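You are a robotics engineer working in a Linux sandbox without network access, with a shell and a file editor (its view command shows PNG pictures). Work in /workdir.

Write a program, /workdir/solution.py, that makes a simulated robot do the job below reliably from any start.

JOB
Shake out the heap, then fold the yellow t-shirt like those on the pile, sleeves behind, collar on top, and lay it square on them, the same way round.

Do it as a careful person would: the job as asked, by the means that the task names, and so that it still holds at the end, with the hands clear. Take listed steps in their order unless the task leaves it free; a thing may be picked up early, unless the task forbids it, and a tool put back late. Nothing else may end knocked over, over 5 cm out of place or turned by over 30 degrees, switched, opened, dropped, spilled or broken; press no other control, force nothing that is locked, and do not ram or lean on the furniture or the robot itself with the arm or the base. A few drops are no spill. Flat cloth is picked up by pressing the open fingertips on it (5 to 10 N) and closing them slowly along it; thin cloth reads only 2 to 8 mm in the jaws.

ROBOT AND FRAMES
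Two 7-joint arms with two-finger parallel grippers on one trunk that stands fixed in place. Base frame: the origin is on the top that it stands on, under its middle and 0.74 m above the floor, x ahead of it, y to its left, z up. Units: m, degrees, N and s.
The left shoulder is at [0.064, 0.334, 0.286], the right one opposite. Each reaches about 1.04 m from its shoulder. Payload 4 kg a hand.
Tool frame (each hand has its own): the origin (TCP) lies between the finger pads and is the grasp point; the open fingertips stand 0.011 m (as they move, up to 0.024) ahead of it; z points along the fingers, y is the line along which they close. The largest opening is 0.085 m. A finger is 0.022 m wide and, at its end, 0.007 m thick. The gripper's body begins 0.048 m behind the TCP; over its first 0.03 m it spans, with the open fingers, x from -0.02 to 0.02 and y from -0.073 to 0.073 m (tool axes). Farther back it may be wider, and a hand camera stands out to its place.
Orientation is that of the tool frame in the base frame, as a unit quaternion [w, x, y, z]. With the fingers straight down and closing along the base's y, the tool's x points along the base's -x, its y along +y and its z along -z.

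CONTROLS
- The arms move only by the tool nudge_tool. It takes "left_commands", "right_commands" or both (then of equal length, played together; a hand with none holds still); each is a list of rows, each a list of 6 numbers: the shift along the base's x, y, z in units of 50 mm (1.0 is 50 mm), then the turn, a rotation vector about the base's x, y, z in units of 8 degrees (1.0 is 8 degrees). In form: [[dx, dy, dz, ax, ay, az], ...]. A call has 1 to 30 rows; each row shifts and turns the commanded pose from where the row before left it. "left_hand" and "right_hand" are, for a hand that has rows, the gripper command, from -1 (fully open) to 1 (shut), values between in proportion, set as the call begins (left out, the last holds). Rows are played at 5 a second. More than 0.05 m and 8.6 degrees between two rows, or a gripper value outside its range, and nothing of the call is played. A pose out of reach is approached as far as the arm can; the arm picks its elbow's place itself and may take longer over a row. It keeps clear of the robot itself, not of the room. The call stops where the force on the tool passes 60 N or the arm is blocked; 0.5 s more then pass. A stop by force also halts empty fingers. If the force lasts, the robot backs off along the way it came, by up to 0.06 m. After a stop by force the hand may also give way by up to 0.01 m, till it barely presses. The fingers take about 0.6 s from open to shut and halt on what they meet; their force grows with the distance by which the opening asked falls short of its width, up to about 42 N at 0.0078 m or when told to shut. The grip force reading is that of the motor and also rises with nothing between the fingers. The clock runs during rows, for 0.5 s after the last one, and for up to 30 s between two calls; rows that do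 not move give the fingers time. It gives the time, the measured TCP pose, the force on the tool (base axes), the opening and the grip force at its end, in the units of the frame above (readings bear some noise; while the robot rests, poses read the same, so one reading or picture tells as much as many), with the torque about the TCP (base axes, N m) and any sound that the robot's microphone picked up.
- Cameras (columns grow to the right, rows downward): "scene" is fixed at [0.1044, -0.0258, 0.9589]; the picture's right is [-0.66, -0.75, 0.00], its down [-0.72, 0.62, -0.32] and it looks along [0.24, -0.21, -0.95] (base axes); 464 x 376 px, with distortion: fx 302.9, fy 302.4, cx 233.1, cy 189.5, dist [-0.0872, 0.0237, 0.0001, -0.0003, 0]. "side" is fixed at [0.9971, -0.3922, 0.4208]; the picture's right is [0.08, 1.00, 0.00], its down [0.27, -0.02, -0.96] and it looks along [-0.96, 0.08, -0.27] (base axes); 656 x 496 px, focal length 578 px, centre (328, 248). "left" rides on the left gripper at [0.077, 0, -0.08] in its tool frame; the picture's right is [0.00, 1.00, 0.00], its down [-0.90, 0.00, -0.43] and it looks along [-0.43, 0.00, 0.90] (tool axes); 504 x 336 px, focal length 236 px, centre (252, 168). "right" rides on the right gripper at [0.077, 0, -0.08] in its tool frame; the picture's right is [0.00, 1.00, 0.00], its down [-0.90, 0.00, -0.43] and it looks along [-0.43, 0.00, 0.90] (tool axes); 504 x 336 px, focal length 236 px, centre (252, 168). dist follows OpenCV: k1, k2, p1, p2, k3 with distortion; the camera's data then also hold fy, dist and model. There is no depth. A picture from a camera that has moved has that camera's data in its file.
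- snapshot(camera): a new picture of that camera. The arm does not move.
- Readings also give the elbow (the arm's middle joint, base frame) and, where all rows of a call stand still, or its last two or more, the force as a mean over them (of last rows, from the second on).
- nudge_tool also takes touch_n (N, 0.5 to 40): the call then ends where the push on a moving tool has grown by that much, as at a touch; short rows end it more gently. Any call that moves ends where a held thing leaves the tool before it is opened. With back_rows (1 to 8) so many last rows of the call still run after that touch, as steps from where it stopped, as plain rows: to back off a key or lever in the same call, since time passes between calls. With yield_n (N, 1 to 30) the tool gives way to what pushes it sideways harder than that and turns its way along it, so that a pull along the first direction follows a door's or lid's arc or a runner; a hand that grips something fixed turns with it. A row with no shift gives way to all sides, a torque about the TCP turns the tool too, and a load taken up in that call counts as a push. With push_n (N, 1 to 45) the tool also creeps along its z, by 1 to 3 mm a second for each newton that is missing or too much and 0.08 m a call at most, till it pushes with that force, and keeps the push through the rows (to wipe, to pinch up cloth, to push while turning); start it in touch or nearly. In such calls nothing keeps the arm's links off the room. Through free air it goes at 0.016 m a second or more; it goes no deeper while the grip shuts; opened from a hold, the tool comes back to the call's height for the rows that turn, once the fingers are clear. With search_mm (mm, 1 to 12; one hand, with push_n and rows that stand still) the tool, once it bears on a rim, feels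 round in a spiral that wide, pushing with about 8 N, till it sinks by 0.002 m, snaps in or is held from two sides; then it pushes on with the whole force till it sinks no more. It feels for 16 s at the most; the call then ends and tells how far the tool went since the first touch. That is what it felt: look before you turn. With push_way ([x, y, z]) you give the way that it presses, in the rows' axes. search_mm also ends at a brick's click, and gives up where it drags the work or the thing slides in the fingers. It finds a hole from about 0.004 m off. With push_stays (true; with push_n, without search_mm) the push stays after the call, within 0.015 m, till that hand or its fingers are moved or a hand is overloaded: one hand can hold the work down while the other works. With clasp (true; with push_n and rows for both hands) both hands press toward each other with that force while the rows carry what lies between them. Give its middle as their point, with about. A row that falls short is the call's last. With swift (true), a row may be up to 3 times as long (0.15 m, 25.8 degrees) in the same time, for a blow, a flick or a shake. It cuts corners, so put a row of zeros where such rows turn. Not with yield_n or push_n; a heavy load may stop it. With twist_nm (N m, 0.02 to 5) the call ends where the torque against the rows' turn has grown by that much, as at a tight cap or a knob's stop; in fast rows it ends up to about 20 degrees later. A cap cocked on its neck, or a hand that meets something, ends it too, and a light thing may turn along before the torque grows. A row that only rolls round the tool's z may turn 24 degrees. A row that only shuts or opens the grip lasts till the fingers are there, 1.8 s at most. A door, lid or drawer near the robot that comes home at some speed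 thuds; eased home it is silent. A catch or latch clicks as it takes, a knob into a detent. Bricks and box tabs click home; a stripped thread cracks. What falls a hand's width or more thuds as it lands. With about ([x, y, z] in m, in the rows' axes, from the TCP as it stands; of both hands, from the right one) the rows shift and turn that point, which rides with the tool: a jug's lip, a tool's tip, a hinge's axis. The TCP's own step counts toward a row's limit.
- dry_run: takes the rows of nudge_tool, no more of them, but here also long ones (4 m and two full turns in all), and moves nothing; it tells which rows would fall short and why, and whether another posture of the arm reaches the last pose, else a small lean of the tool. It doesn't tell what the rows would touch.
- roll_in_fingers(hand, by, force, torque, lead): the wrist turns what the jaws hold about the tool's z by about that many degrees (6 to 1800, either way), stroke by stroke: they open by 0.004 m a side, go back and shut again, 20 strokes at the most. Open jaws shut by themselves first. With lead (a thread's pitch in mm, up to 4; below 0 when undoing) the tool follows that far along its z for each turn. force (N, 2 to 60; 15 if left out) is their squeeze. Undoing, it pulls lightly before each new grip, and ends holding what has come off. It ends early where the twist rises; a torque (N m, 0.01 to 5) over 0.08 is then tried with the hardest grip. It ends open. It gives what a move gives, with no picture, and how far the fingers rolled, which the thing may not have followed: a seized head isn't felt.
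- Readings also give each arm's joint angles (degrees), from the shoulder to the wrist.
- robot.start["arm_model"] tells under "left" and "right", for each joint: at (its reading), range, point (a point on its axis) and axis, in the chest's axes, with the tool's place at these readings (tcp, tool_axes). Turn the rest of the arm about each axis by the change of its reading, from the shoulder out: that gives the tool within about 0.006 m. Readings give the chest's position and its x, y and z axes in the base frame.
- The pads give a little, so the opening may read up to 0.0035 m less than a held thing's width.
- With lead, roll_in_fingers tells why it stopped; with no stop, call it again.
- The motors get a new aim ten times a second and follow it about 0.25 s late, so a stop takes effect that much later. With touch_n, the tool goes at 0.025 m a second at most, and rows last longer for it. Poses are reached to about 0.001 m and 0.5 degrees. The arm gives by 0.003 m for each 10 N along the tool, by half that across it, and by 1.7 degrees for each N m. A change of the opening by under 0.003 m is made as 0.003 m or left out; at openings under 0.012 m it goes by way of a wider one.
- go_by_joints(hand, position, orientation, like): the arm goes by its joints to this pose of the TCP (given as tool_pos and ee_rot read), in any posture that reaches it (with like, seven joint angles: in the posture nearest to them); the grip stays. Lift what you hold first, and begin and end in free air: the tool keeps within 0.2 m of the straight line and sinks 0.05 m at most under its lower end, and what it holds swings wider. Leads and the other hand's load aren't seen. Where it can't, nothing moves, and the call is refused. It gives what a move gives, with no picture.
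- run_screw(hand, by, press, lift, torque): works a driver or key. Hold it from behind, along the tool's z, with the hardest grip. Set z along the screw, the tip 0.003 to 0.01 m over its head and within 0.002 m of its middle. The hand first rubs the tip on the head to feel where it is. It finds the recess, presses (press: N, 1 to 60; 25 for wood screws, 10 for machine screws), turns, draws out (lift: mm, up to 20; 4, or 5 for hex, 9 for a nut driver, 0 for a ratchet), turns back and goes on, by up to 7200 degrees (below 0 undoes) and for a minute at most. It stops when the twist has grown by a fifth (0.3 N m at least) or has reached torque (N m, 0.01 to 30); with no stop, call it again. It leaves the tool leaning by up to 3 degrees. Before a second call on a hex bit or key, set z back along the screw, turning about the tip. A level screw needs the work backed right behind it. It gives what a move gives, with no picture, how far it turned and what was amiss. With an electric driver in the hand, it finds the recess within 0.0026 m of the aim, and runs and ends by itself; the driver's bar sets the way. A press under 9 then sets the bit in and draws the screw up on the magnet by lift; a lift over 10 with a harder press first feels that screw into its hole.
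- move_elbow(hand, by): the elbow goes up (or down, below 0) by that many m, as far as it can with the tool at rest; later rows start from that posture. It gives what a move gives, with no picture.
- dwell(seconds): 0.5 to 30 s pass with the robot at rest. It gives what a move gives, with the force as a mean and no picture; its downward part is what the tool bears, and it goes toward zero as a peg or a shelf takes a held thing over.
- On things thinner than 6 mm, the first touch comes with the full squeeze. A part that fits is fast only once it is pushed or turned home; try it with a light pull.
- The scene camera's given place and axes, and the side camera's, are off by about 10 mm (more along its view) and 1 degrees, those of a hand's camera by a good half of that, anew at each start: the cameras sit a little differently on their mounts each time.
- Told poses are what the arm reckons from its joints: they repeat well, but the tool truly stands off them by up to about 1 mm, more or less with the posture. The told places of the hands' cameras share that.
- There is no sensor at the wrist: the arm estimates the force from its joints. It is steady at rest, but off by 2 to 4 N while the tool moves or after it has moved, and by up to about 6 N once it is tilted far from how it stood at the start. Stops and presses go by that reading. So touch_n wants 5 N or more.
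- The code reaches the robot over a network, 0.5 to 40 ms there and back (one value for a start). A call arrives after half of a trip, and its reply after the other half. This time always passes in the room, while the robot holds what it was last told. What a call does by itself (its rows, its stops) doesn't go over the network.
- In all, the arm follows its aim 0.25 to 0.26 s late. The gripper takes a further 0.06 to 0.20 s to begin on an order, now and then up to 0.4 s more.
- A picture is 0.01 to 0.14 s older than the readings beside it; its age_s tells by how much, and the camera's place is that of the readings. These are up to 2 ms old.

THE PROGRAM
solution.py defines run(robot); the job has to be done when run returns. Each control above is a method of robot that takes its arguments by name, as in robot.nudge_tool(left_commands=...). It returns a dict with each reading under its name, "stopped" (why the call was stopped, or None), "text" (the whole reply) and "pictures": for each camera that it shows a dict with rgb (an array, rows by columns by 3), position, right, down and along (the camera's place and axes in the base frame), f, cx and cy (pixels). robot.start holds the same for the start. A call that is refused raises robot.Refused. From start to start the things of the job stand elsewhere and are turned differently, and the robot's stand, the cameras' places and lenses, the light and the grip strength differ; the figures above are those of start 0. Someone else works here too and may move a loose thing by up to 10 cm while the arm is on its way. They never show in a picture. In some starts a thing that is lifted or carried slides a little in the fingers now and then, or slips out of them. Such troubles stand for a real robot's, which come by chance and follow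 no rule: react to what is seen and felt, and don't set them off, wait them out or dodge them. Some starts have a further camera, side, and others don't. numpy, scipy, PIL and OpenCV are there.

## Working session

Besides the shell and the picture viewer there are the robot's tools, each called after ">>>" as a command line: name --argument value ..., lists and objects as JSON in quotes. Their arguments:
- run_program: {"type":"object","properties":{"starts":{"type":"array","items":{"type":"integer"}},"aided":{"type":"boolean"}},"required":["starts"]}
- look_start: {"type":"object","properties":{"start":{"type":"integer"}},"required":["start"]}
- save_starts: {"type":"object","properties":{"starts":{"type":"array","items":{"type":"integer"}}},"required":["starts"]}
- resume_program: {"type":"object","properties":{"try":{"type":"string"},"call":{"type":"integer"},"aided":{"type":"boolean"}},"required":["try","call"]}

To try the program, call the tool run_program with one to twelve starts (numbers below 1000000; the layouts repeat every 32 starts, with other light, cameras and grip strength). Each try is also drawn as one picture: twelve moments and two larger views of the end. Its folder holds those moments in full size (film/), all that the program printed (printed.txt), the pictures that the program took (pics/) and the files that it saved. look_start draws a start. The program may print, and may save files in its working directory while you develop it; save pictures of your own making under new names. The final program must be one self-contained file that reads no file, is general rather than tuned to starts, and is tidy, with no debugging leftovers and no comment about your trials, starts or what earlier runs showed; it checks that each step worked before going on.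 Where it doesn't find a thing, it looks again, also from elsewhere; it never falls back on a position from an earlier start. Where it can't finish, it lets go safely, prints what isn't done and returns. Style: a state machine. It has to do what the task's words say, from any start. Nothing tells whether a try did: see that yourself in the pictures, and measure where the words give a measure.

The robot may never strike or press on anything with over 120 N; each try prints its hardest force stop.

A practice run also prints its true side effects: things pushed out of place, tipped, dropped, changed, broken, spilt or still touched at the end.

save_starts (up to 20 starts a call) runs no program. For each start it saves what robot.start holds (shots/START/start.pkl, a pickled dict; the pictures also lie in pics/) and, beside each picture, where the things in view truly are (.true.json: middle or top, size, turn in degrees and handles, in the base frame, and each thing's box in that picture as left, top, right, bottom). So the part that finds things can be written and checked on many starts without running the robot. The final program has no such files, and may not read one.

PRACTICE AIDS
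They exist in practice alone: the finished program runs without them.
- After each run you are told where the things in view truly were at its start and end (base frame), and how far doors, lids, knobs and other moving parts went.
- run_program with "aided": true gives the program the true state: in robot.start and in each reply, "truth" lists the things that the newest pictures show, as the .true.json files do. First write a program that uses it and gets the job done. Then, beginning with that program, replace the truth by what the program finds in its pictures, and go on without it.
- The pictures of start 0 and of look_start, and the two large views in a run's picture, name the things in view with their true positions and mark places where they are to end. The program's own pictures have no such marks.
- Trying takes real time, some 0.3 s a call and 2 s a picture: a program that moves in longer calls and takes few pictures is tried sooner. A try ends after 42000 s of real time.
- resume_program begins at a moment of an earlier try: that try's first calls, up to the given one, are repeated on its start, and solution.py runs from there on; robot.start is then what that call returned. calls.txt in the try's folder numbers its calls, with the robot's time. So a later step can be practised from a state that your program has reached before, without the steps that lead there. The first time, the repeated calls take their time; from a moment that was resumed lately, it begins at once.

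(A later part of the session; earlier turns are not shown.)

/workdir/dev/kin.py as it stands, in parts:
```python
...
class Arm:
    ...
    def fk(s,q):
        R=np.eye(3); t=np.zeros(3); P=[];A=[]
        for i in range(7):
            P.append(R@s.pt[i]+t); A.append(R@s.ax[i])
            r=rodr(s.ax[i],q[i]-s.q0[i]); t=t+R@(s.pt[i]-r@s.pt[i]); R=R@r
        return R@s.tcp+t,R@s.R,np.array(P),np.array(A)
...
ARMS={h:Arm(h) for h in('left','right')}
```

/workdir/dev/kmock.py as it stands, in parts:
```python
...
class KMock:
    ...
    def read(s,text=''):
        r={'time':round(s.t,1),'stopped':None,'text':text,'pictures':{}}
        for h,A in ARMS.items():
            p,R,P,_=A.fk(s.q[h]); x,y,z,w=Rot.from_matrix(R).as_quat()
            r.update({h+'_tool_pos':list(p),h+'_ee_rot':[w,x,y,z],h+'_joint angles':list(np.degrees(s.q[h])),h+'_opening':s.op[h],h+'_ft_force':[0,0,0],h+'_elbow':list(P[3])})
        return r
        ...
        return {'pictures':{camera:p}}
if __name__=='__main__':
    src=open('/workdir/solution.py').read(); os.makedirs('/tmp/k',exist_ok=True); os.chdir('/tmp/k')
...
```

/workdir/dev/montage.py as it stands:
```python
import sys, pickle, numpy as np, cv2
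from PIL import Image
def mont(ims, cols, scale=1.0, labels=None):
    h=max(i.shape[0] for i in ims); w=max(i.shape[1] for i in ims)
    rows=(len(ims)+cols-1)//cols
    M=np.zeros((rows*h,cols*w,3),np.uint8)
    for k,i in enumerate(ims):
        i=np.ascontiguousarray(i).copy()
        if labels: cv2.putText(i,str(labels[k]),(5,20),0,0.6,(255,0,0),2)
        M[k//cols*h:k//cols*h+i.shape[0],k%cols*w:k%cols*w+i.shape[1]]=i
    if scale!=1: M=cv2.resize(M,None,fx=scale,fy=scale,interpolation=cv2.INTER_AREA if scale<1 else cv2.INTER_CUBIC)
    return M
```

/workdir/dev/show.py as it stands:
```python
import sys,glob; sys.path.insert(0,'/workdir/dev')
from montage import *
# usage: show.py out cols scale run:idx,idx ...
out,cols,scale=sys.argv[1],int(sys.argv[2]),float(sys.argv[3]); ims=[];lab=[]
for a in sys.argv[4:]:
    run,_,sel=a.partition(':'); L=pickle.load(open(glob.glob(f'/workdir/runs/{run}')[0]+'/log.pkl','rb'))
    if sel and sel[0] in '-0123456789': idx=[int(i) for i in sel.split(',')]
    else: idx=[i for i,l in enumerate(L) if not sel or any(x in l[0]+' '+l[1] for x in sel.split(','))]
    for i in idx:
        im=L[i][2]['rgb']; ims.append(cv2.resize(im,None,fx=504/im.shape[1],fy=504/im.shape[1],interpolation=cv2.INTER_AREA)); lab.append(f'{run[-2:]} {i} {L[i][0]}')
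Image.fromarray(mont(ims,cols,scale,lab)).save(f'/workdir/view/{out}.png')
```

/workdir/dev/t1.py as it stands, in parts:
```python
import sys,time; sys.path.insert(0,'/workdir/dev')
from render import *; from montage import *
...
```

```bash
cd /workdir; ls runs; ls runs/006_start2 runs/006_start2/film; cat runs/006_start2/calls.txt | cut -c1-150 | tail -25; python3 dev/show.py a 3 1.0 006_start2:stretch,laid; tail -40 runs/006_start2/log.txt
```

```text
002_start1
004_start0
005_start0
005_start1
005_start10
005_start12
005_start18
005_start2
005_start20
005_start22
005_start3
005_start4
005_start5
005_start9
006_start0
006_start2
006_start3
006_start9
runs/006_start2:
calls.txt
film
film.png
log.pkl
log.txt
pics
printed.txt
solution.py

runs/006_start2/film:
00_0s.png
01_6s.png
02_12s.png
03_17s.png
04_25s.png
05_30s.png
06_43s.png
07_48s.png
08_55s.png
09_57s.png
10_61s.png
11_61s.png
26 36.6 s nudge_tool
27 37.7 s nudge_tool
28 39.4 s nudge_tool
29 43.0 s nudge_tool
30 43.0 s snapshot
31 43.0 s snapshot
32 45.5 s nudge_tool
33 45.5 s snapshot
34 48.3 s nudge_tool
35 49.5 s nudge_tool
36 52.4 s nudge_tool
37 54.9 s nudge_tool
38 54.9 s snapshot
39 55.7 s nudge_tool
40 55.7 s snapshot
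41 56.4 s nudge_tool
42 56.4 s snapshot
43 57.1 s nudge_tool
44 57.2 s snapshot
45 57.2 s snapshot
46 60.7 s nudge_tool
47 60.7 s snapshot
48 60.7 s snapshot
49 60.7 s snapshot
50 60.8 s snapshot
      r [0.33, -0.21, 0.034] [30.0, 0.0, 0.0] 0.0504 [0.5, 0.8, -0.3] [-10, 41, -47, 133, 63, 32, -58]
35 grip t 49.5 real 1958 stop None
      l [0.254, 0.008, 0.31] [-60.0, 18.0, -24.0] 0.0023 [1.2, 2.3, -1.6] [76, -10, 11, 122, 12, 38, -12]
      r [0.33, -0.209, 0.027] [30.0, 0.0, 0.0] 0.0504 [-0.2, 0.5, 1.4] [-8, 42, -45, 133, 65, 31, -60]
36 grip t 52.4 real 2139 stop None
      l [0.254, 0.008, 0.31] [-60.0, 18.0, -24.0] 0.0023 [1.2, 2.4, -1.6] [76, -10, 11, 122, 12, 38, -12]
      r [0.33, -0.208, 0.028] [30.0, -0.0, 0.0] 0.0048 [-0.5, 1.6, 7.3] [-9, 42, -46, 133, 65, 31, -59]
37 move t 54.9 real 2252 stop None
      l [0.55, 0.08, 0.449] [-20.0, 30.0, -0.0] 0.0023 [0.0, -0.6, -2.1] [57, 15, 30, 72, 8, 69, -11]
      r [0.55, -0.381, 0.448] [20.0, 30.0, -0.0] 0.0048 [0.8, 1.3, -2.5] [-71, 22, -91, 83, 32, 68, 1]
38 snap side stretch
      truth [[0.554, -0.311, 0.071], [0.577, 0.008, 0.091], [0.581, 0.075, 0.444], [0.556, -0.384, 0.43]] [0.589, -0.168, 0.344] 0.17 0.454
39 move t 55.7 real 2288 stop None
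      l [0.55, 0.103, 0.45] [-20.0, 30.0, -0.0] 0.0027 [-0.8, -3.4, -1.3] [56, 13, 30, 74, 8, 68, -9]
      r [0.55, -0.38, 0.448] [20.0, 30.0, 0.0] 0.0048 [1.4, 2.9, -3.1] [-71, 23, -91, 83, 32, 68, 1]
40 snap side stretch
      truth [[0.561, -0.296, 0.08], [0.565, 0.022, 0.1], [0.581, 0.099, 0.444], [0.555, -0.383, 0.43]] [0.581, -0.156, 0.357] 0.17 0.454
41 move t 56.4 real 2330 stop None
      l [0.549, 0.125, 0.45] [-21.0, 30.0, -1.0] 0.0027 [0.3, -4.8, -2.4] [54, 11, 30, 77, 7, 66, -7]
      r [0.55, -0.377, 0.448] [20.0, 30.0, 0.0] 0.0048 [1.1, 5.7, -2.6] [-71, 23, -91, 83, 32, 68, 1]
42 snap side stretch
      truth [[0.557, -0.282, 0.089], [0.535, 0.031, 0.106], [0.58, 0.121, 0.444], [0.555, -0.38, 0.431]] [0.593, -0.144, 0.377] 0.19 0.454
43 move t 57.1 real 2371 stop None
      l [0.55, 0.147, 0.45] [-21.0, 30.0, -1.0] 0.0032 [-1.5, -9.8, -1.3] [52, 9, 30, 79, 6, 65, -4]
      r [0.55, -0.373, 0.449] [20.0, 30.0, 1.0] 0.0048 [2.0, 11.2, -1.5] [-70, 23, -91, 83, 32, 68, 1]
44 snap side stretch
      truth [[0.562, -0.268, 0.097], [0.555, 0.042, 0.114], [0.58, 0.143, 0.443], [0.556, -0.376, 0.431]] [0.602, -0.133, 0.397] 0.2 0.454
45 snap scene stretch
      truth [[0.562, -0.267, 0.097], [0.554, 0.043, 0.114], [0.58, 0.143, 0.443], [0.556, -0.376, 0.431]] [0.603, -0.133, 0.399] 0.2 0.454
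46 move t 60.7 real 2536 stop None
      l [0.581, 0.146, 0.092] [-21.0, 30.0, -1.0] 0.0032 [0.0, -9.9, -1.4] [39, 36, 18, 114, 16, 4, -22]
      r [0.581, -0.372, 0.088] [20.0, 30.0, 1.0] 0.0048 [-0.5, 9.6, -2.0] [-43, 47, -53, 119, 102, 29, -64]
47 snap side laid
      truth [[0.354, -0.273, 0.002], [0.375, 0.049, 0.007], [0.612, 0.142, 0.086], [0.586, -0.375, 0.07]] [0.636, -0.133, 0.044] 0.59 0.097
48 snap scene laid
      truth [[0.354, -0.273, 0.002], [0.375, 0.049, 0.007], [0.612, 0.142, 0.086], [0.586, -0.375, 0.07]] [0.635, -0.132, 0.043] 0.58 0.097
49 snap left laid
      truth [[0.354, -0.273, 0.002], [0.375, 0.049, 0.007], [0.612, 0.142, 0.086], [0.586, -0.375, 0.07]] [0.634, -0.132, 0.041] 0.58 0.097
50 snap right laid
      truth [[0.354, -0.273, 0.002], [0.375, 0.049, 0.007], [0.612, 0.142, 0.086], [0.586, -0.375, 0.07]] [0.634, -0.132, 0.038] 0.58 0.097
```

View /workdir/view/a.png

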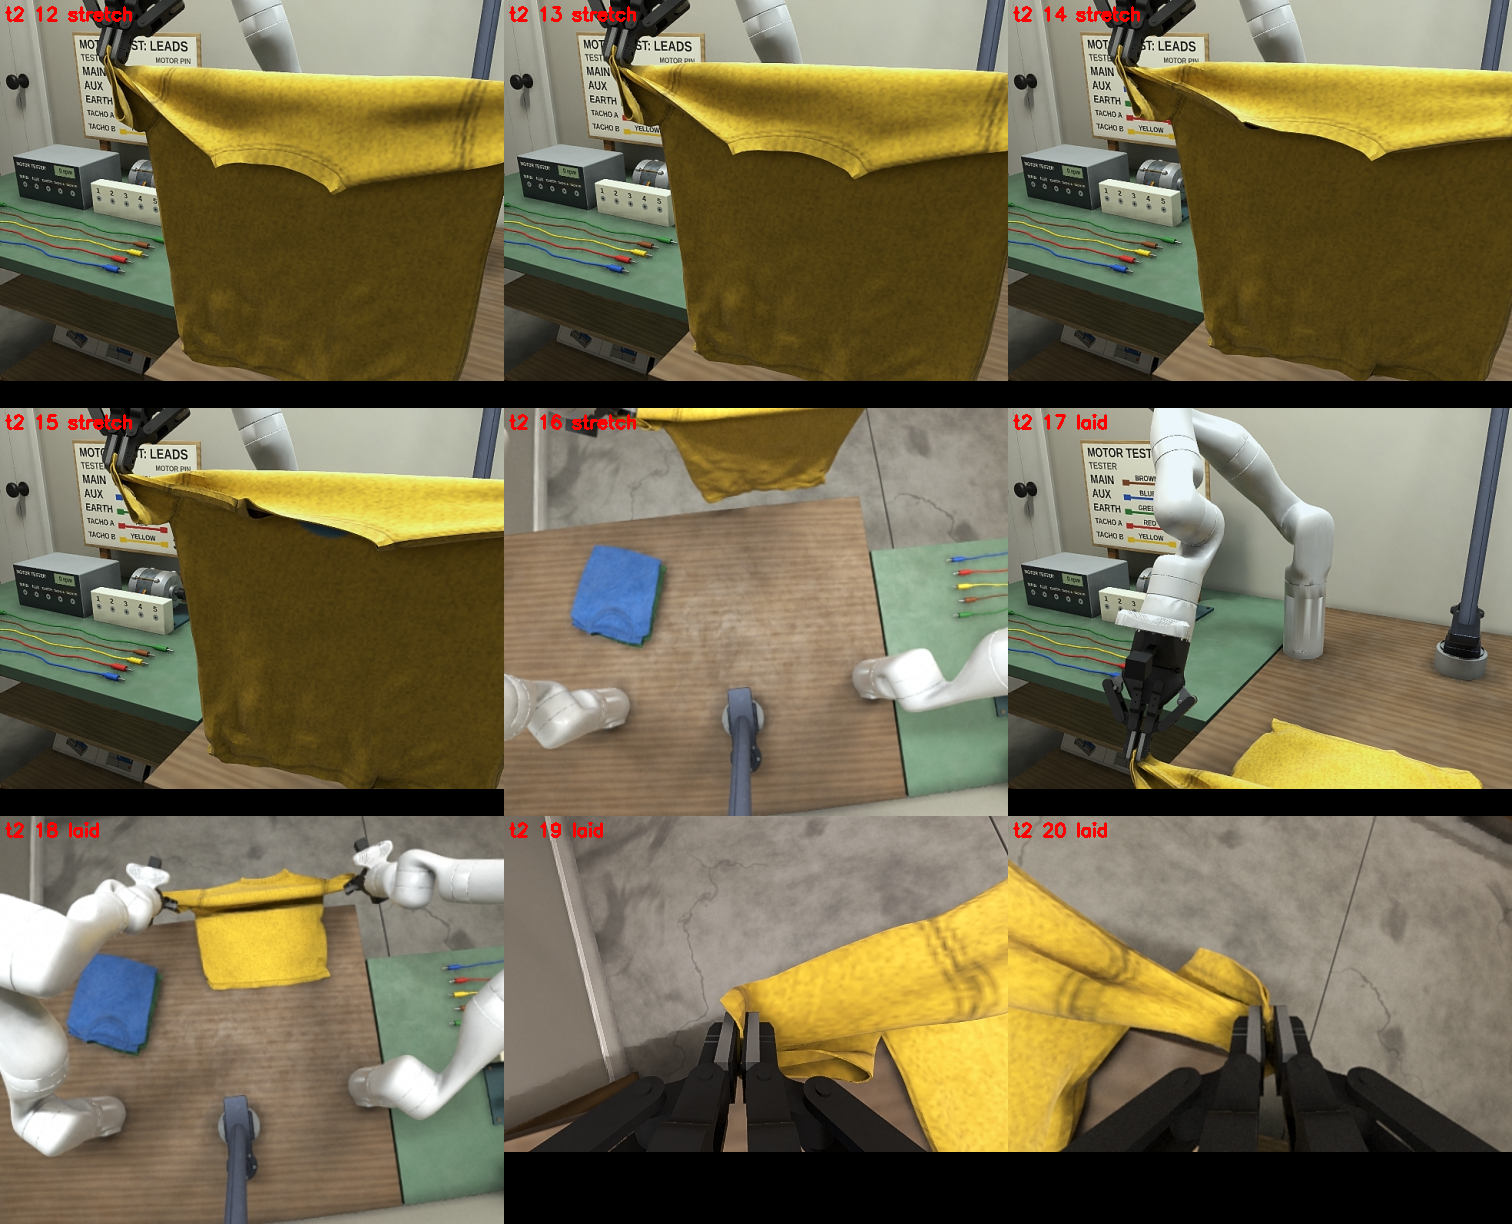

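View /workdir/start0/pics/000_scene.png

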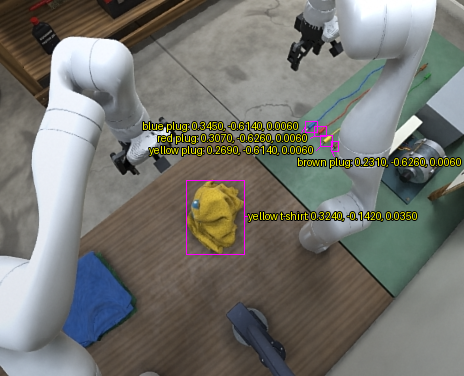

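```bash
cd /workdir; cat > dev/clear.py <<'E'
import sys; sys.path.insert(0,'/workdir/dev')
from kin import *
def chain(h,q):
    x,R,P,A=ARMS[h].fk(q)
    z=R[:,2]
    b=np.r_[P[0][:2],0.0]; sh=np.r_[P[0][:2],0.286]
    pts=[b,sh,P[3],P[5],x-0.15*z,x]
    return pts,x,R
def samp(pts,n=12): return np.array([a+(b-a)*t for a,b in zip(pts,pts[1:]) for t in np.linspace(0,1,n)])
NM=['base','upper','fore','wrist','grip']
def clearance(ql,qr):
    a,_,_=chain('left',ql); b,_,_=chain('right',qr); A,B=samp(a),samp(b)
    D=np.linalg.norm(A[:,None]-B[None],axis=2); i,j=np.unravel_index(D.argmin(),D.shape)
    return D.min(),NM[i//12],NM[j//12]
if __name__=='__main__':
    import re,glob
    for h in ARMS: print(h,np.round(ARMS[h].fk(ARMS[h].q0)[2],3).tolist(),np.round(ARMS[h].tcp,3),np.degrees(ARMS[h].lim).round().tolist())
    for f in sorted(glob.glob('/workdir/runs/006*/log.txt')):
        L=open(f).read().split('\n'); print(f)
        for i,l in enumerate(L):
            if l.startswith('      l ['):
                q=[np.radians(eval(x[x.rindex('['):])) for x in (l,L[i+1])]
                d=clearance(*q)
                if d[0]<0.25: print('  ',L[i-1][:30],np.round(d[0],3),d[1:],l[8:32],L[i+1][8:32],[x for x in L[i+2:i+4] if '#' in x])
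E
python3 dev/clear.py; python3 - <<'E'
import json,glob,numpy as np
for s in range(32):
    T=json.load(open(sorted(glob.glob(f'/workdir/shots/{s}/pics/*scene*.true.json'))[0]))
    T=T if isinstance(T,list) else T.get('things',T)
    for t in T:
        if 'blue' in t['name'] and 'plug' not in t['name']: print(s,{k:v for k,v in t.items() if k not in('box',)})
E
```

```text
left [[0.06, 0.33, 0.158], [0.064, 0.334, 0.286], [0.164, 0.253, 0.452], [0.255, 0.163, 0.619], [0.384, -0.0, 0.629], [0.452, -0.081, 0.633], [0.452, -0.082, 0.465]] [ 0.452 -0.082  0.323] [[-175.0, 175.0], [-126.0, 126.0], [-175.0, 175.0], [2.0, 145.0], [-175.0, 175.0], [-117.0, 117.0], [-175.0, 175.0]]
right [[0.06, -0.33, 0.158], [0.058, -0.335, 0.286], [0.136, -0.374, 0.477], [0.221, -0.404, 0.668], [0.369, -0.537, 0.609], [0.443, -0.608, 0.58], [0.443, -0.608, 0.412]] [ 0.443 -0.608  0.27 ] [[-175.0, 175.0], [-126.0, 126.0], [-175.0, 175.0], [2.0, 145.0], [-175.0, 175.0], [-117.0, 117.0], [-175.0, 175.0]]
/workdir/runs/006_start0/log.txt
   34 move t 47.5 real 2090 stop  0.153 ('grip', 'wrist') [0.254, 0.008, 0.31] [-6 [0.384, -0.076, 0.034] [ []
   35 grip t 48.6 real 2156 stop  0.153 ('grip', 'wrist') [0.254, 0.008, 0.31] [-6 [0.384, -0.076, 0.03] [3 []
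   36 grip t 51.0 real 2267 stop  0.158 ('grip', 'wrist') [0.254, 0.008, 0.31] [-6 [0.385, -0.075, 0.028] [ []
/workdir/runs/006_start2/log.txt
   34 move t 48.3 real 1908 stop  0.228 ('grip', 'wrist') [0.254, 0.008, 0.31] [-6 [0.33, -0.21, 0.034] [30 []
   35 grip t 49.5 real 1958 stop  0.225 ('grip', 'wrist') [0.254, 0.008, 0.31] [-6 [0.33, -0.209, 0.027] [3 []
   36 grip t 52.4 real 2139 stop  0.227 ('grip', 'wrist') [0.254, 0.008, 0.31] [-6 [0.33, -0.208, 0.028] [3 []
/workdir/runs/006_start3/log.txt
   34 move t 48.7 real 2107 stop  0.073 ('grip', 'wrist') [0.254, 0.008, 0.31] [-6 [0.329, -0.01, 0.156] [2 []
   35 grip t 49.8 real 2162 stop  0.073 ('grip', 'wrist') [0.254, 0.008, 0.31] [-6 [0.33, -0.009, 0.147] [2 []
   36 grip t 51.3 real 2223 stop  0.073 ('grip', 'wrist') [0.254, 0.008, 0.31] [-6 [0.33, -0.008, 0.143] [2 []
/workdir/runs/006_start9/log.txt
   34 move t 51.3 real 2329 stop  0.134 ('grip', 'wrist') [0.255, 0.008, 0.31] [-6 [0.293, -0.118, 0.034] [ []
   35 grip t 52.4 real 2376 stop  0.135 ('grip', 'wrist') [0.255, 0.007, 0.31] [-6 [0.293, -0.118, 0.026] [ []
   36 grip t 58.1 real 2647 stop  0.135 ('grip', 'wrist') [0.255, 0.007, 0.31] [-6 [0.294, -0.117, 0.026] [ []
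1 {'name': 'folded blue t-shirt', 'centre': [0.373, 0.204, 0.031], 'size': [0.215, 0.244, 0.021], 'yaw': 84.0, 'tilt': 0, 'foot_top_z': [0.021, 0.041]}
11 {'name': 'folded blue t-shirt', 'centre': [0.296, 0.205, 0.031], 'size': [0.215, 0.244, 0.021], 'yaw': 97.0, 'tilt': 0, 'foot_top_z': [0.021, 0.041]}
12 {'name': 'folded blue t-shirt', 'centre': [0.391, 0.222, 0.031], 'size': [0.215, 0.244, 0.021], 'yaw': 97.0, 'tilt': 0, 'foot_top_z': [0.021, 0.041]}
15 {'name': 'folded blue t-shirt', 'centre': [0.302, 0.21, 0.031], 'size': [0.215, 0.244, 0.021], 'yaw': 93.0, 'tilt': 0, 'foot_top_z': [0.021, 0.041]}
18 {'name': 'folded blue t-shirt', 'centre': [0.378, 0.231, 0.031], 'size': [0.215, 0.244, 0.021], 'yaw': 99.0, 'tilt': 0, 'foot_top_z': [0.021, 0.041]}
19 {'name': 'folded blue t-shirt', 'centre': [0.307, 0.212, 0.031], 'size': [0.215, 0.244, 0.021], 'yaw': 80.0, 'tilt': 0, 'foot_top_z': [0.021, 0.041]}
```

```bash
cd /workdir; python3 - <<'E'
import json,glob,numpy as np,pickle
out={}
for s in range(32):
    for f in sorted(glob.glob(f'/workdir/shots/{s}/pics/*.true.json')):
        T=json.load(open(f)); T=T if isinstance(T,list) else T.get('things',T)
        for t in T:
            if 'blue t' in t['name']: out[s]=(t['centre'][0],t['centre'][1],t['yaw']-90)
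for s,(x,y,a) in sorted(out.items(),key=lambda t:t[1][1]):
    c,sn=np.cos(np.radians(a)),np.sin(np.radians(a))
    C=np.array([[u*0.122*c-v*0.1075*sn+x,u*0.122*sn+v*0.1075*c+y] for u in(-1,1) for v in(-1,1)])
    print(s,x,y,a,C.round(2).tolist())
print(len(out))
pickle.dump(out,open('dev/piles.pkl','wb'))
E
cat dev/jit.py | head -60; ls runs/005_start*/log.pkl | head -3
```

```text
1 0.373 0.204 -6.0 [[0.24, 0.11], [0.26, 0.32], [0.48, 0.08], [0.51, 0.3]]
11 0.296 0.205 7.0 [[0.19, 0.08], [0.16, 0.3], [0.43, 0.11], [0.4, 0.33]]
15 0.302 0.21 3.0 [[0.19, 0.1], [0.17, 0.31], [0.43, 0.11], [0.42, 0.32]]
19 0.307 0.212 -10.0 [[0.17, 0.13], [0.21, 0.34], [0.41, 0.08], [0.45, 0.3]]
12 0.391 0.222 7.0 [[0.28, 0.1], [0.26, 0.31], [0.53, 0.13], [0.5, 0.34]]
18 0.378 0.231 9.0 [[0.27, 0.11], [0.24, 0.32], [0.52, 0.14], [0.48, 0.36]]
6
"""Tiny Python-subset -> x86-64 JIT. Floats are vec4 (scalars broadcast). Arg annotations: 'v','f','i' arrays."""
import ast, inspect, ctypes, mmap, struct, textwrap, numpy as np
GP=[0,1,2,6,8,9,10,11]
class C:
    def __init__(s,fn):
        t=ast.parse(textwrap.dedent(inspect.getsource(fn))).body[0]; s.g=fn.__globals__
        s.args={a.arg:(k,a.annotation.value) for k,a in enumerate(t.args.args)}
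        s.b=bytearray(); s.var={}; s.pool=[]; s.lab=[]; s.fix=[]; s.loops=[]
        s.b+=b'\x53\x48\x89\xf3\x48\x81\xec'+struct.pack('<i',4096)
        s.b+=b'\x0f\xae\x1c\x24\xc7\x44\x24\x04\xc0\x9f\x00\x00\x0f\xae\x54\x24\x04'
        s.block(t.body)
        s.b+=b'\x0f\xae\x14\x24\x48\x81\xc4'+struct.pack('<i',4096)+b'\x5b\xc3'
        for p,l in s.fix: s.b[p:p+4]=struct.pack('<i',s.lab[l]-p-4)
        s.mem=mmap.mmap(-1,len(s.b)+64,prot=7); s.mem.write(bytes(s.b))
        s.f=ctypes.CFUNCTYPE(None,ctypes.c_void_p,ctypes.c_void_p)(ctypes.addressof(ctypes.c_char.from_buffer(s.mem)))
        s.P=np.frombuffer(b''.join(s.pool)+bytes(16),np.uint8).copy()
    def __call__(s,*a):
        for x,(k,t) in zip(a,s.args.values()): assert x.flags.c_contiguous and x.dtype==(np.int32 if t=='i' else np.float32),k
        T=np.array([x.ctypes.data for x in a],np.int64); s.f(T.ctypes.data,s.P.ctypes.data)
    def rm(s,r,m):
        if isinstance(m,int): return bytes([0xc0|(r&7)<<3|m&7]),m>>3
        b,d=m; sib=b'\x24' if b&7==4 else b''
        if -128<=d<128: return bytes([0x40|(r&7)<<3|b&7])+sib+struct.pack('<b',d),b>>3
        return bytes([0x80|(r&7)<<3|b&7])+sib+struct.pack('<i',d),b>>3
    def v(s,op,r,a,m,pp=0,mm=1,w=0,imm=None):
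        x,B=s.rm(r,m); s.b+=bytes([0xc4,(~(r>>3)&1)<<7|0x40|(~B&1)<<5|mm,w<<7|(~a&15)<<3|pp,op])+x+(bytes([imm]) if imm is not None else b'')
    def i(s,op,r,m,w=1):
        x,B=s.rm(r,m); s.b+=bytes([0x40|w<<3|(r>>3)<<2|B])+op+x
    def perm(s,d,a,imm): s.v(4,d,0,a,1,3,imm=imm)
    def const(s,x):
        x=x if isinstance(x,bytes) else struct.pack('<4f',*[x]*4)
        if x not in s.pool: s.pool.append(x)
        return (3,16*s.pool.index(x))
    def L(s): s.lab.append(None); return len(s.lab)-1
    def at(s,l): s.lab[l]=len(s.b)
    def jmp(s,l,cc=None):
        s.b+=b'\xe9' if cc is None else bytes([0x0f,0x80|cc]); s.fix.append((len(s.b),l)); s.b+=bytes(4)
    def res(s,e):
        if isinstance(e,ast.Name) and e.id not in s.var and e.id in s.g: return ast.Constant(s.g[e.id])
        if isinstance(e,ast.UnaryOp) and isinstance(e.operand,ast.Constant): return ast.Constant(-e.operand.value)
        return e
    def ty(s,e):
        e=s.res(e)
        if isinstance(e,ast.Constant): return 'i' if isinstance(e.value,int) else 'f'
        if isinstance(e,ast.Name): return s.var[e.id][1]
        if isinstance(e,ast.Subscript): return 'i' if s.args[e.value.id][1]=='i' else 'f'
        if isinstance(e,ast.BinOp): return 'i' if s.ty(e.left)==s.ty(e.right)=='i' else 'f'
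        if isinstance(e,ast.UnaryOp): return s.ty(e.operand)
        return 'i' if e.func.id=='floor' else 'f'
    def addr(s,e,gi,fi):
        k,t=s.args[e.value.id]; sh=4 if t=='v' else 2; r=GP[gi]; ix=s.res(e.slice); off=0
        if isinstance(ix,ast.Constant): s.i(b'\x8b',r,(7,8*k)); return (r,ix.value<<sh)
        if isinstance(ix,ast.BinOp) and isinstance(ix.op,ast.Add) and isinstance(ix.right,ast.Constant): off=ix.right.value<<sh; ix=ix.left
        s.ie(ix,gi,fi); s.i(b'\xc1',4,r); s.b.append(sh); s.i(b'\x03',r,(7,8*k)); return (r,off)
    def ie(s,e,gi,fi):
        e=s.res(e); r=GP[gi]; assert s.ty(e)=='i',ast.unparse(e)
        if isinstance(e,ast.Constant): s.i(b'\xc7',0,r); s.b+=struct.pack('<i',e.value)
        elif isinstance(e,ast.Name): s.i(b'\x8b',r,s.var[e.id][0])
        elif isinstance(e,ast.Subscript): s.i(b'\x63',r,s.addr(e,gi,fi))
        elif isinstance(e,ast.BinOp):
runs/005_start0/log.pkl
runs/005_start1/log.pkl
runs/005_start10/log.pkl
```

```bash
cd /workdir; python3 - <<'E'
import pickle,glob
for f in sorted(glob.glob('runs/00[456]*/log.pkl')):
    L=pickle.load(open(f,'rb')); print(f,[(l[0],l[1][0:2]) for l in L][:24])
E
python3 dev/show.py a 5 0.75 006_start0:hang 006_start9:hang 006_start3:hang
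```

```text
runs/004_start0/log.pkl [('', 'le'), ('', 'ri'), ('', 'le'), ('', 'si'), ('', 'sc'), ('', 'ri'), ('', 'le')]
runs/005_start0/log.pkl [('', 'le'), ('', 'ri'), ('', 'le'), ('', 'ri')]
runs/005_start1/log.pkl [('', 'le'), ('', 'ri'), ('', 'le'), ('', 'ri')]
runs/005_start10/log.pkl [('', 'le'), ('', 'ri'), ('', 'le'), ('', 'ri')]
runs/005_start12/log.pkl [('', 'le'), ('', 'ri'), ('', 'le'), ('', 'ri')]
runs/005_start18/log.pkl [('', 'le'), ('', 'ri'), ('', 'le'), ('', 'ri')]
runs/005_start2/log.pkl [('', 'le'), ('', 'ri'), ('', 'le'), ('', 'ri')]
runs/005_start20/log.pkl [('', 'le'), ('', 'ri'), ('', 'le'), ('', 'ri')]
runs/005_start22/log.pkl [('', 'le'), ('', 'ri'), ('', 'le'), ('', 'ri')]
runs/005_start3/log.pkl [('', 'le'), ('', 'ri'), ('', 'le'), ('', 'ri')]
runs/005_start4/log.pkl [('', 'le'), ('', 'ri'), ('', 'le'), ('', 'ri')]
runs/005_start5/log.pkl [('', 'le'), ('', 'ri'), ('', 'le'), ('', 'ri')]
runs/005_start9/log.pkl [('', 'le'), ('', 'ri'), ('', 'le'), ('', 'ri')]
runs/006_start0/log.pkl [('heap', 'ri'), ('hang0', 'si'), ('hang', 'ri'), ('tail', 'ri'), ('tail', 'ri'), ('hang1', 'si'), ('hang', 'ri'), ('tail', 'ri'), ('tail', 'ri'), ('hang2', 'si'), ('hang', 'ri'), ('tail', 'ri'), ('stretch', 'si'), ('stretch', 'si'), ('stretch', 'si'), ('stretch', 'si'), ('stretch', 'si'), ('stretch', 'sc'), ('laid', 'si'), ('laid', 'sc'), ('laid', 'le'), ('laid', 'ri')]
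runs/006_start2/log.pkl [('heap', 'ri'), ('hang0', 'si'), ('hang', 'ri'), ('tail', 'ri'), ('tail', 'ri'), ('hang1', 'si'), ('hang', 'ri'), ('tail', 'ri'), ('tail', 'ri'), ('hang2', 'si'), ('hang', 'ri'), ('tail', 'ri'), ('stretch', 'si'), ('stretch', 'si'), ('stretch', 'si'), ('stretch', 'si'), ('stretch', 'sc'), ('laid', 'si'), ('laid', 'sc'), ('laid', 'le'), ('laid', 'ri')]
runs/006_start3/log.pkl [('heap', 'ri'), ('hang0', 'si'), ('hang', 'ri'), ('tail', 'ri'), ('tail', 'ri'), ('hang1', 'si'), ('hang', 'ri'), ('tail', 'ri'), ('tail', 'ri'), ('hang2', 'si'), ('hang', 'ri'), ('tail', 'ri'), ('stretch', 'si'), ('stretch', 'si'), ('stretch', 'si'), ('stretch', 'si'), ('stretch', 'si'), ('stretch', 'si'), ('stretch', 'si'), ('stretch', 'sc'), ('laid', 'si'), ('laid', 'sc'), ('laid', 'le'), ('laid', 'ri')]
runs/006_start9/log.pkl [('heap', 'ri'), ('hang0', 'si'), ('hang', 'ri'), ('tail', 'ri'), ('tail', 'ri'), ('hang1', 'si'), ('hang', 'ri'), ('tail', 'ri'), ('tail', 'ri'), ('hang2', 'si'), ('hang', 'ri'), ('tail', 'ri'), ('stretch', 'si'), ('stretch', 'si'), ('stretch', 'si'), ('stretch', 'sc'), ('laid', 'si'), ('laid', 'sc'), ('laid', 'le'), ('laid', 'ri')]
```

View /workdir/view/a.png

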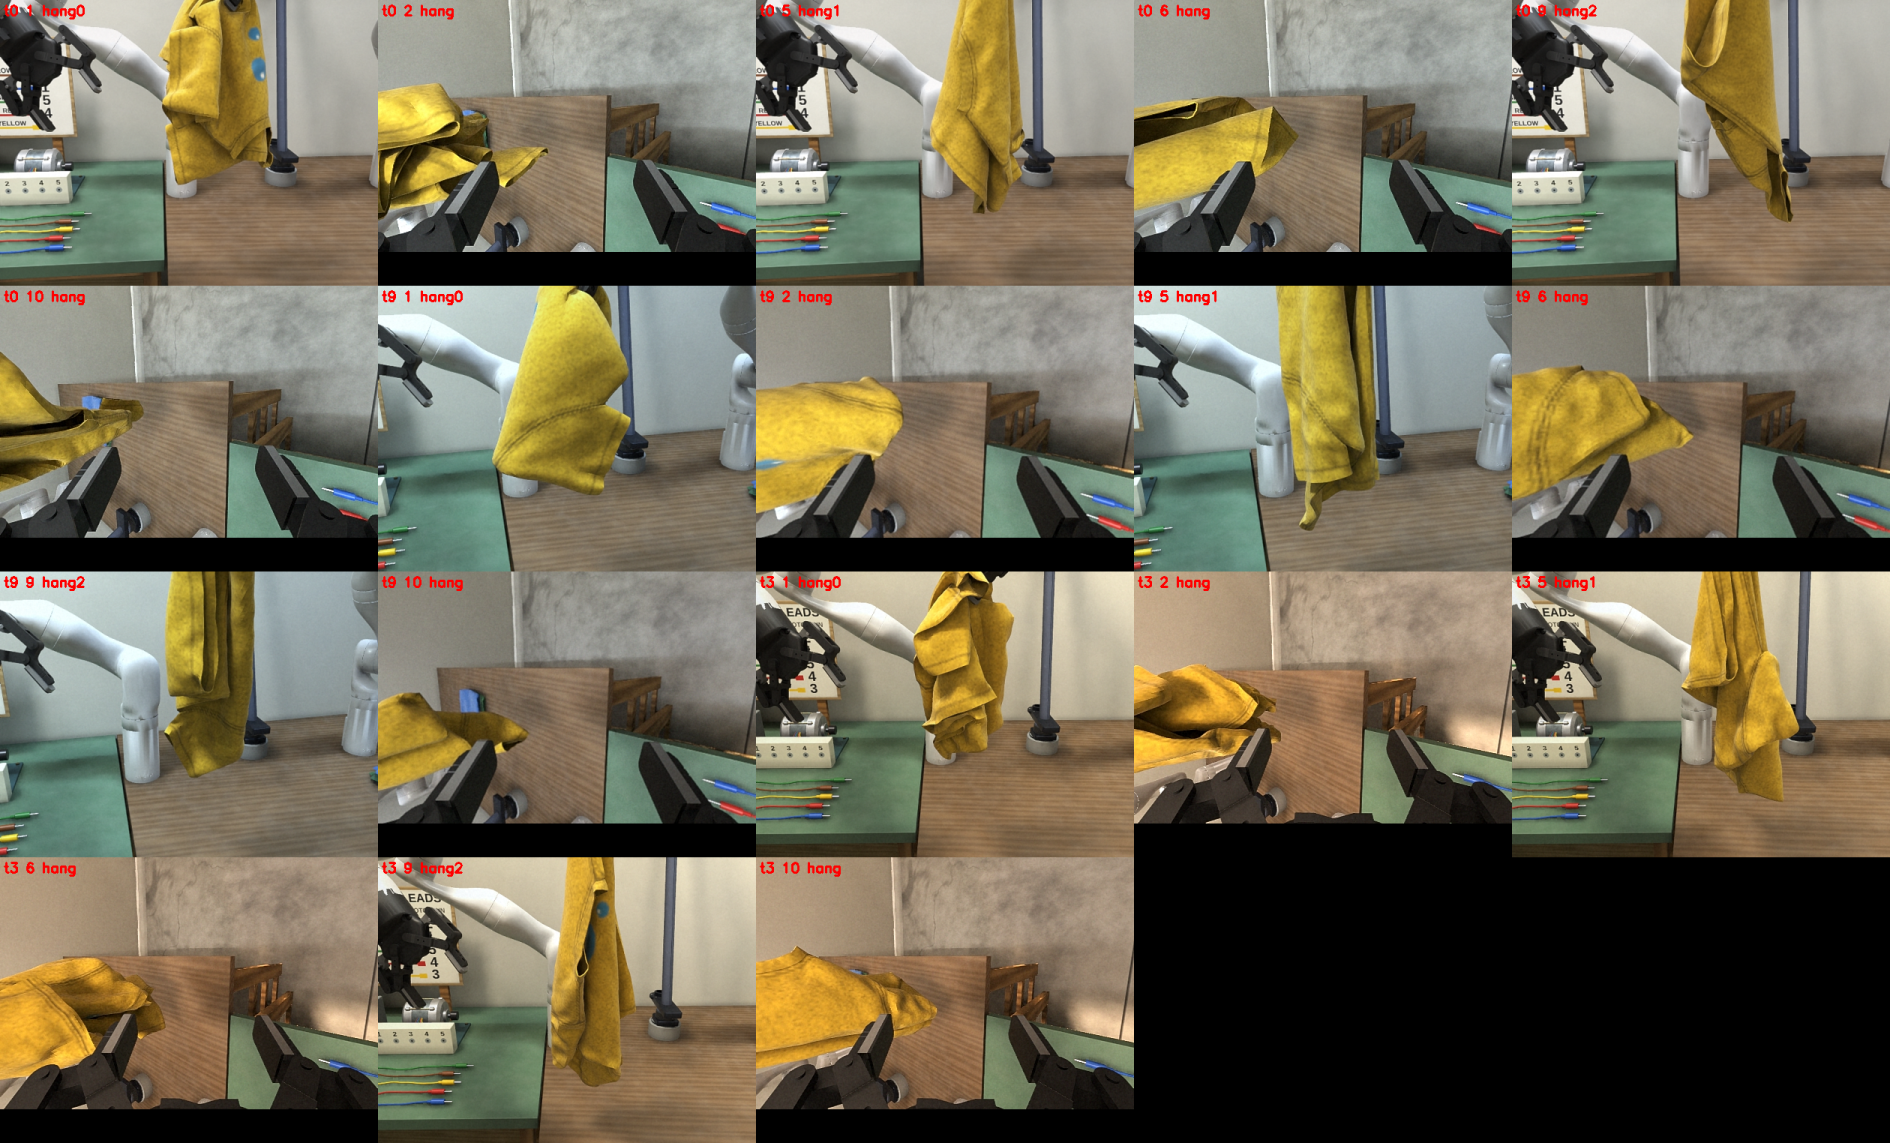

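```bash
cd /workdir; cat shots/1/pics/*scene*.true.json | head -c 1800; echo; cat runs/006_start2/printed.txt | tail -c 1500; grep -h truth runs/006_start*/log.txt | awk '!s[$0]++' | head -40
```

```text
{"time_s": 0.0, "things": [{"name": "yellow t-shirt", "centre": [0.325, -0.164, 0.037], "corners": [[0.422, -0.163, 0.066], [0.304, -0.04, 0.01], [0.218, -0.166, 0.003], [0.345, -0.263, 0.014]], "top_z": 0.119, "own_corners": [[0.337, -0.232, 0.002], [0.307, -0.187, 0.002], [0.315, -0.054, 0.001], [0.388, -0.178, 0.005]], "lies_open": 0.16, "neck": [0.332, -0.13, 0.058], "box": [151, 147, 234, 230]}, {"name": "blue plug", "centre": [0.345, -0.614, 0.006], "size": [0.013, 0.013, 0.058], "yaw": 90.0, "tilt": 90, "foot_top_z": [0.0, 0.013]}, {"name": "red plug", "centre": [0.307, -0.626, 0.006], "size": [0.013, 0.013, 0.058], "yaw": 90.0, "tilt": 90, "foot_top_z": [0.0, 0.013]}, {"name": "yellow plug", "centre": [0.269, -0.614, 0.006], "size": [0.013, 0.013, 0.058], "yaw": 90.0, "tilt": 90, "foot_top_z": [0.0, 0.013]}, {"name": "brown plug", "centre": [0.231, -0.626, 0.006], "size": [0.013, 0.013, 0.058], "yaw": 90.0, "tilt": 90, "foot_top_z": [0.0, 0.013], "box": [372, 255, 384, 261]}, {"name": "green plug", "centre": [0.193, -0.602, 0.006], "size": [0.013, 0.013, 0.058], "yaw": 90.0, "tilt": 90, "foot_top_z": [0.0, 0.013], "box": [359, 267, 374, 274]}, {"name": "folded blue t-shirt", "centre": [0.373, 0.204, 0.031], "size": [0.215, 0.244, 0.021], "yaw": 84.0, "tilt": 0, "foot_top_z": [0.021, 0.041], "box": [20, 102, 114, 196]}]}
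done
      truth [[0.243, -0.138, 0.002], [0.319, -0.119, 0.001], [0.341, -0.24, 0.001], [0.263, -0.069, 0.003]] [0.415, -0.195, 0.002] 0.17 0.127
      truth [[0.481, -0.362, 0.297], [0.492, -0.303, 0.358], [0.53, -0.373, 0.339], [0.449, -0.351, 0.193]] [0.521, -0.232, 0.256] 0.12 0.541
      truth [[0.481, -0.362, 0.297], [0.492, -0.303, 0.358], [0.53, -0.373, 0.339], [0.449, -0.352, 0.193]] [0.521, -0.232, 0.256] 0.12 0.541
      truth [[0.304, -0.106, 0.015], [0.294, -0.022, 0.04], [0.349, -0.089, 0.019], [0.318, -0.148, 0.002]] [0.338, 0.013, 0.002] 0.14 0.182
      truth [[0.298, -0.102, 0.019], [0.277, -0.012, 0.041], [0.355, -0.075, 0.031], [0.315, -0.147, 0.002]] [0.339, 0.016, 0.002] 0.18 0.105
      truth [[0.41, -0.286, 0.308], [0.46, -0.28, 0.137], [0.479, -0.25, 0.15], [0.486, -0.302, 0.663]] [0.529, -0.324, 0.398] 0.11 0.674
      truth [[0.41, -0.286, 0.308], [0.461, -0.28, 0.137], [0.48, -0.251, 0.15], [0.486, -0.302, 0.663]] [0.529, -0.325, 0.398] 0.11 0.674
      truth [[0.264, -0.083, 0.014], [0.355, -0.174, 0.003], [0.382, -0.133, 0.001], [0.266, -0.01, 0.293]] [0.303, -0.035, 0.07] 0.18 0.311
      truth [[0.263, -0.085, 0.016], [0.356, -0.174, 0.004], [0.383, -0.133, 0.002], [0.228, 0.002, 0.031]] [0.372, 0.052, 0.003] 0.28 0.059
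      truth [[0.594, -0.344, 0.402], [0.491, -0.312, 0.654], [0.489, -0.297, 0.642], [0.494, -0.196, 0.138]] [0.495, -0.341, 0.358] 0.11 0.675
      truth [[0.596, -0.334, 0.4], [0.491, -0.312, 0.653], [0.489, -0.297, 0.642], [0.491, -0.2, 0.138]] [0.495, -0.342, 0.358] 0.1 0.675
      truth [[0.333, -0.002, 0.035], [0.271, -0.021, 0.275], [0.267, 0.001, 0.277], [0.392, -0.088, 0.001]] [0.289, -0.074, 0.031] 0.13 0.31
      truth [[0.512, -0.156, 0.366], [0.577, 0.057, 0.426], [0.565, 0.079, 0.417], [0.563, -0.382, 0.422]] [0.484, -0.154, 0.304] 0.22 0.448
      truth [[0.511, -0.136, 0.385], [0.574, 0.079, 0.43], [0.564, 0.101, 0.419], [0.563, -0.383, 0.422]] [0.484, -0.143, 0.327] 0.23 0.449
      truth [[0.51, -0.117, 0.403], [0.572, 0.102, 0.431], [0.564, 0.124, 0.42], [0.564, -0.381, 0.422]] [0.486, -0.13, 0.349] 0.23 0.449
      truth [[0.517, -0.092, 0.427], [0.57, 0.125, 0.432], [0.563, 0.147, 0.421], [0.564, -0.379, 0.423]] [0.489, -0.119, 0.369] 0.24 0.449
      truth [[0.522, -0.086, 0.434], [0.574, 0.149, 0.429], [0.563, 0.169, 0.42], [0.564, -0.377, 0.423]] [0.489, -0.11, 0.385] 0.25 0.449
      truth [[0.521, -0.085, 0.432], [0.573, 0.149, 0.429], [0.563, 0.169, 0.421], [0.564, -0.377, 0.423]] [0.49, -0.11, 0.381] 0.25 0.449
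      truth [[0.498, -0.031, 0.067], [0.605, 0.149, 0.071], [0.595, 0.169, 0.063], [0.595, -0.376, 0.063]] [0.521, -0.11, 0.024] 0.26 0.091
      truth [[0.498, -0.028, 0.063], [0.605, 0.149, 0.071], [0.595, 0.169, 0.063], [0.595, -0.376, 0.063]] [0.522, -0.11, 0.023] 0.26 0.091
      truth [[0.498, -0.029, 0.06], [0.605, 0.149, 0.071], [0.595, 0.169, 0.063], [0.595, -0.376, 0.063]] [0.524, -0.11, 0.022] 0.26 0.091
      truth [[0.498, -0.031, 0.056], [0.604, 0.149, 0.071], [0.595, 0.169, 0.063], [0.595, -0.376, 0.063]] [0.525, -0.109, 0.02] 0.25 0.091
      truth [[0.337, -0.232, 0.002], [0.307, -0.188, 0.002], [0.315, -0.054, 0.001], [0.388, -0.178, 0.005]] [0.331, -0.13, 0.058] 0.16 0.119
      truth [[0.531, -0.355, 0.141], [0.501, -0.316, 0.165], [0.444, -0.269, 0.349], [0.548, -0.294, 0.263]] [0.474, -0.257, 0.434] 0.1 0.526
      truth [[0.531, -0.354, 0.141], [0.5, -0.316, 0.165], [0.444, -0.269, 0.349], [0.548, -0.294, 0.263]] [0.474, -0.257, 0.434] 0.11 0.526
      truth [[0.441, -0.243, 0.014], [0.394, -0.181, 0.003], [0.24, 0.017, 0.001], [0.4, -0.101, 0.007]] [0.24, 0.058, 0.064] 0.24 0.165
      truth [[0.441, -0.242, 0.014], [0.393, -0.179, 0.003], [0.242, 0.017, 0.001], [0.402, -0.097, 0.008]] [0.244, 0.085, 0.002] 0.29 0.073
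      truth [[0.49, -0.297, 0.685], [0.551, -0.332, 0.368], [0.5, -0.274, 0.128], [0.525, -0.277, 0.324]] [0.52, -0.217, 0.199] 0.08 0.685
      truth [[0.49, -0.297, 0.685], [0.552, -0.332, 0.369], [0.501, -0.274, 0.128], [0.526, -0.277, 0.324]] [0.52, -0.217, 0.199] 0.09 0.685
      truth [[0.276, -0.018, 0.313], [0.343, -0.012, 0.053], [0.404, -0.163, 0.005], [0.307, -0.032, 0.045]] [0.4, -0.044, 0.002] 0.18 0.313
      truth [[0.258, -0.001, 0.049], [0.319, 0.0, 0.051], [0.404, -0.161, 0.005], [0.287, -0.026, 0.037]] [0.4, -0.044, 0.002] 0.24 0.083
      truth [[0.439, -0.286, 0.105], [0.405, -0.243, 0.282], [0.491, -0.302, 0.673], [0.485, -0.36, 0.146]] [0.566, -0.314, 0.396] 0.09 0.678
      truth [[0.437, -0.286, 0.106], [0.403, -0.243, 0.283], [0.49, -0.301, 0.673], [0.485, -0.357, 0.145]] [0.566, -0.312, 0.396] 0.09 0.678
      truth [[0.38, -0.167, 0.01], [0.284, -0.02, 0.004], [0.275, -0.015, 0.303], [0.335, -0.225, 0.004]] [0.312, -0.006, 0.048] 0.18 0.314
      truth [[0.554, -0.311, 0.071], [0.577, 0.008, 0.091], [0.581, 0.075, 0.444], [0.556, -0.384, 0.43]] [0.589, -0.168, 0.344] 0.17 0.454
      truth [[0.561, -0.296, 0.08], [0.565, 0.022, 0.1], [0.581, 0.099, 0.444], [0.555, -0.383, 0.43]] [0.581, -0.156, 0.357] 0.17 0.454
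      truth [[0.557, -0.282, 0.089], [0.535, 0.031, 0.106], [0.58, 0.121, 0.444], [0.555, -0.38, 0.431]] [0.593, -0.144, 0.377] 0.19 0.454
      truth [[0.562, -0.268, 0.097], [0.555, 0.042, 0.114], [0.58, 0.143, 0.443], [0.556, -0.376, 0.431]] [0.602, -0.133, 0.397] 0.2 0.454
      truth [[0.562, -0.267, 0.097], [0.554, 0.043, 0.114], [0.58, 0.143, 0.443], [0.556, -0.376, 0.431]] [0.603, -0.133, 0.399] 0.2 0.454
      truth [[0.354, -0.273, 0.002], [0.375, 0.049, 0.007], [0.612, 0.142, 0.086], [0.586, -0.375, 0.07]] [0.636, -0.133, 0.044] 0.59 0.097
```

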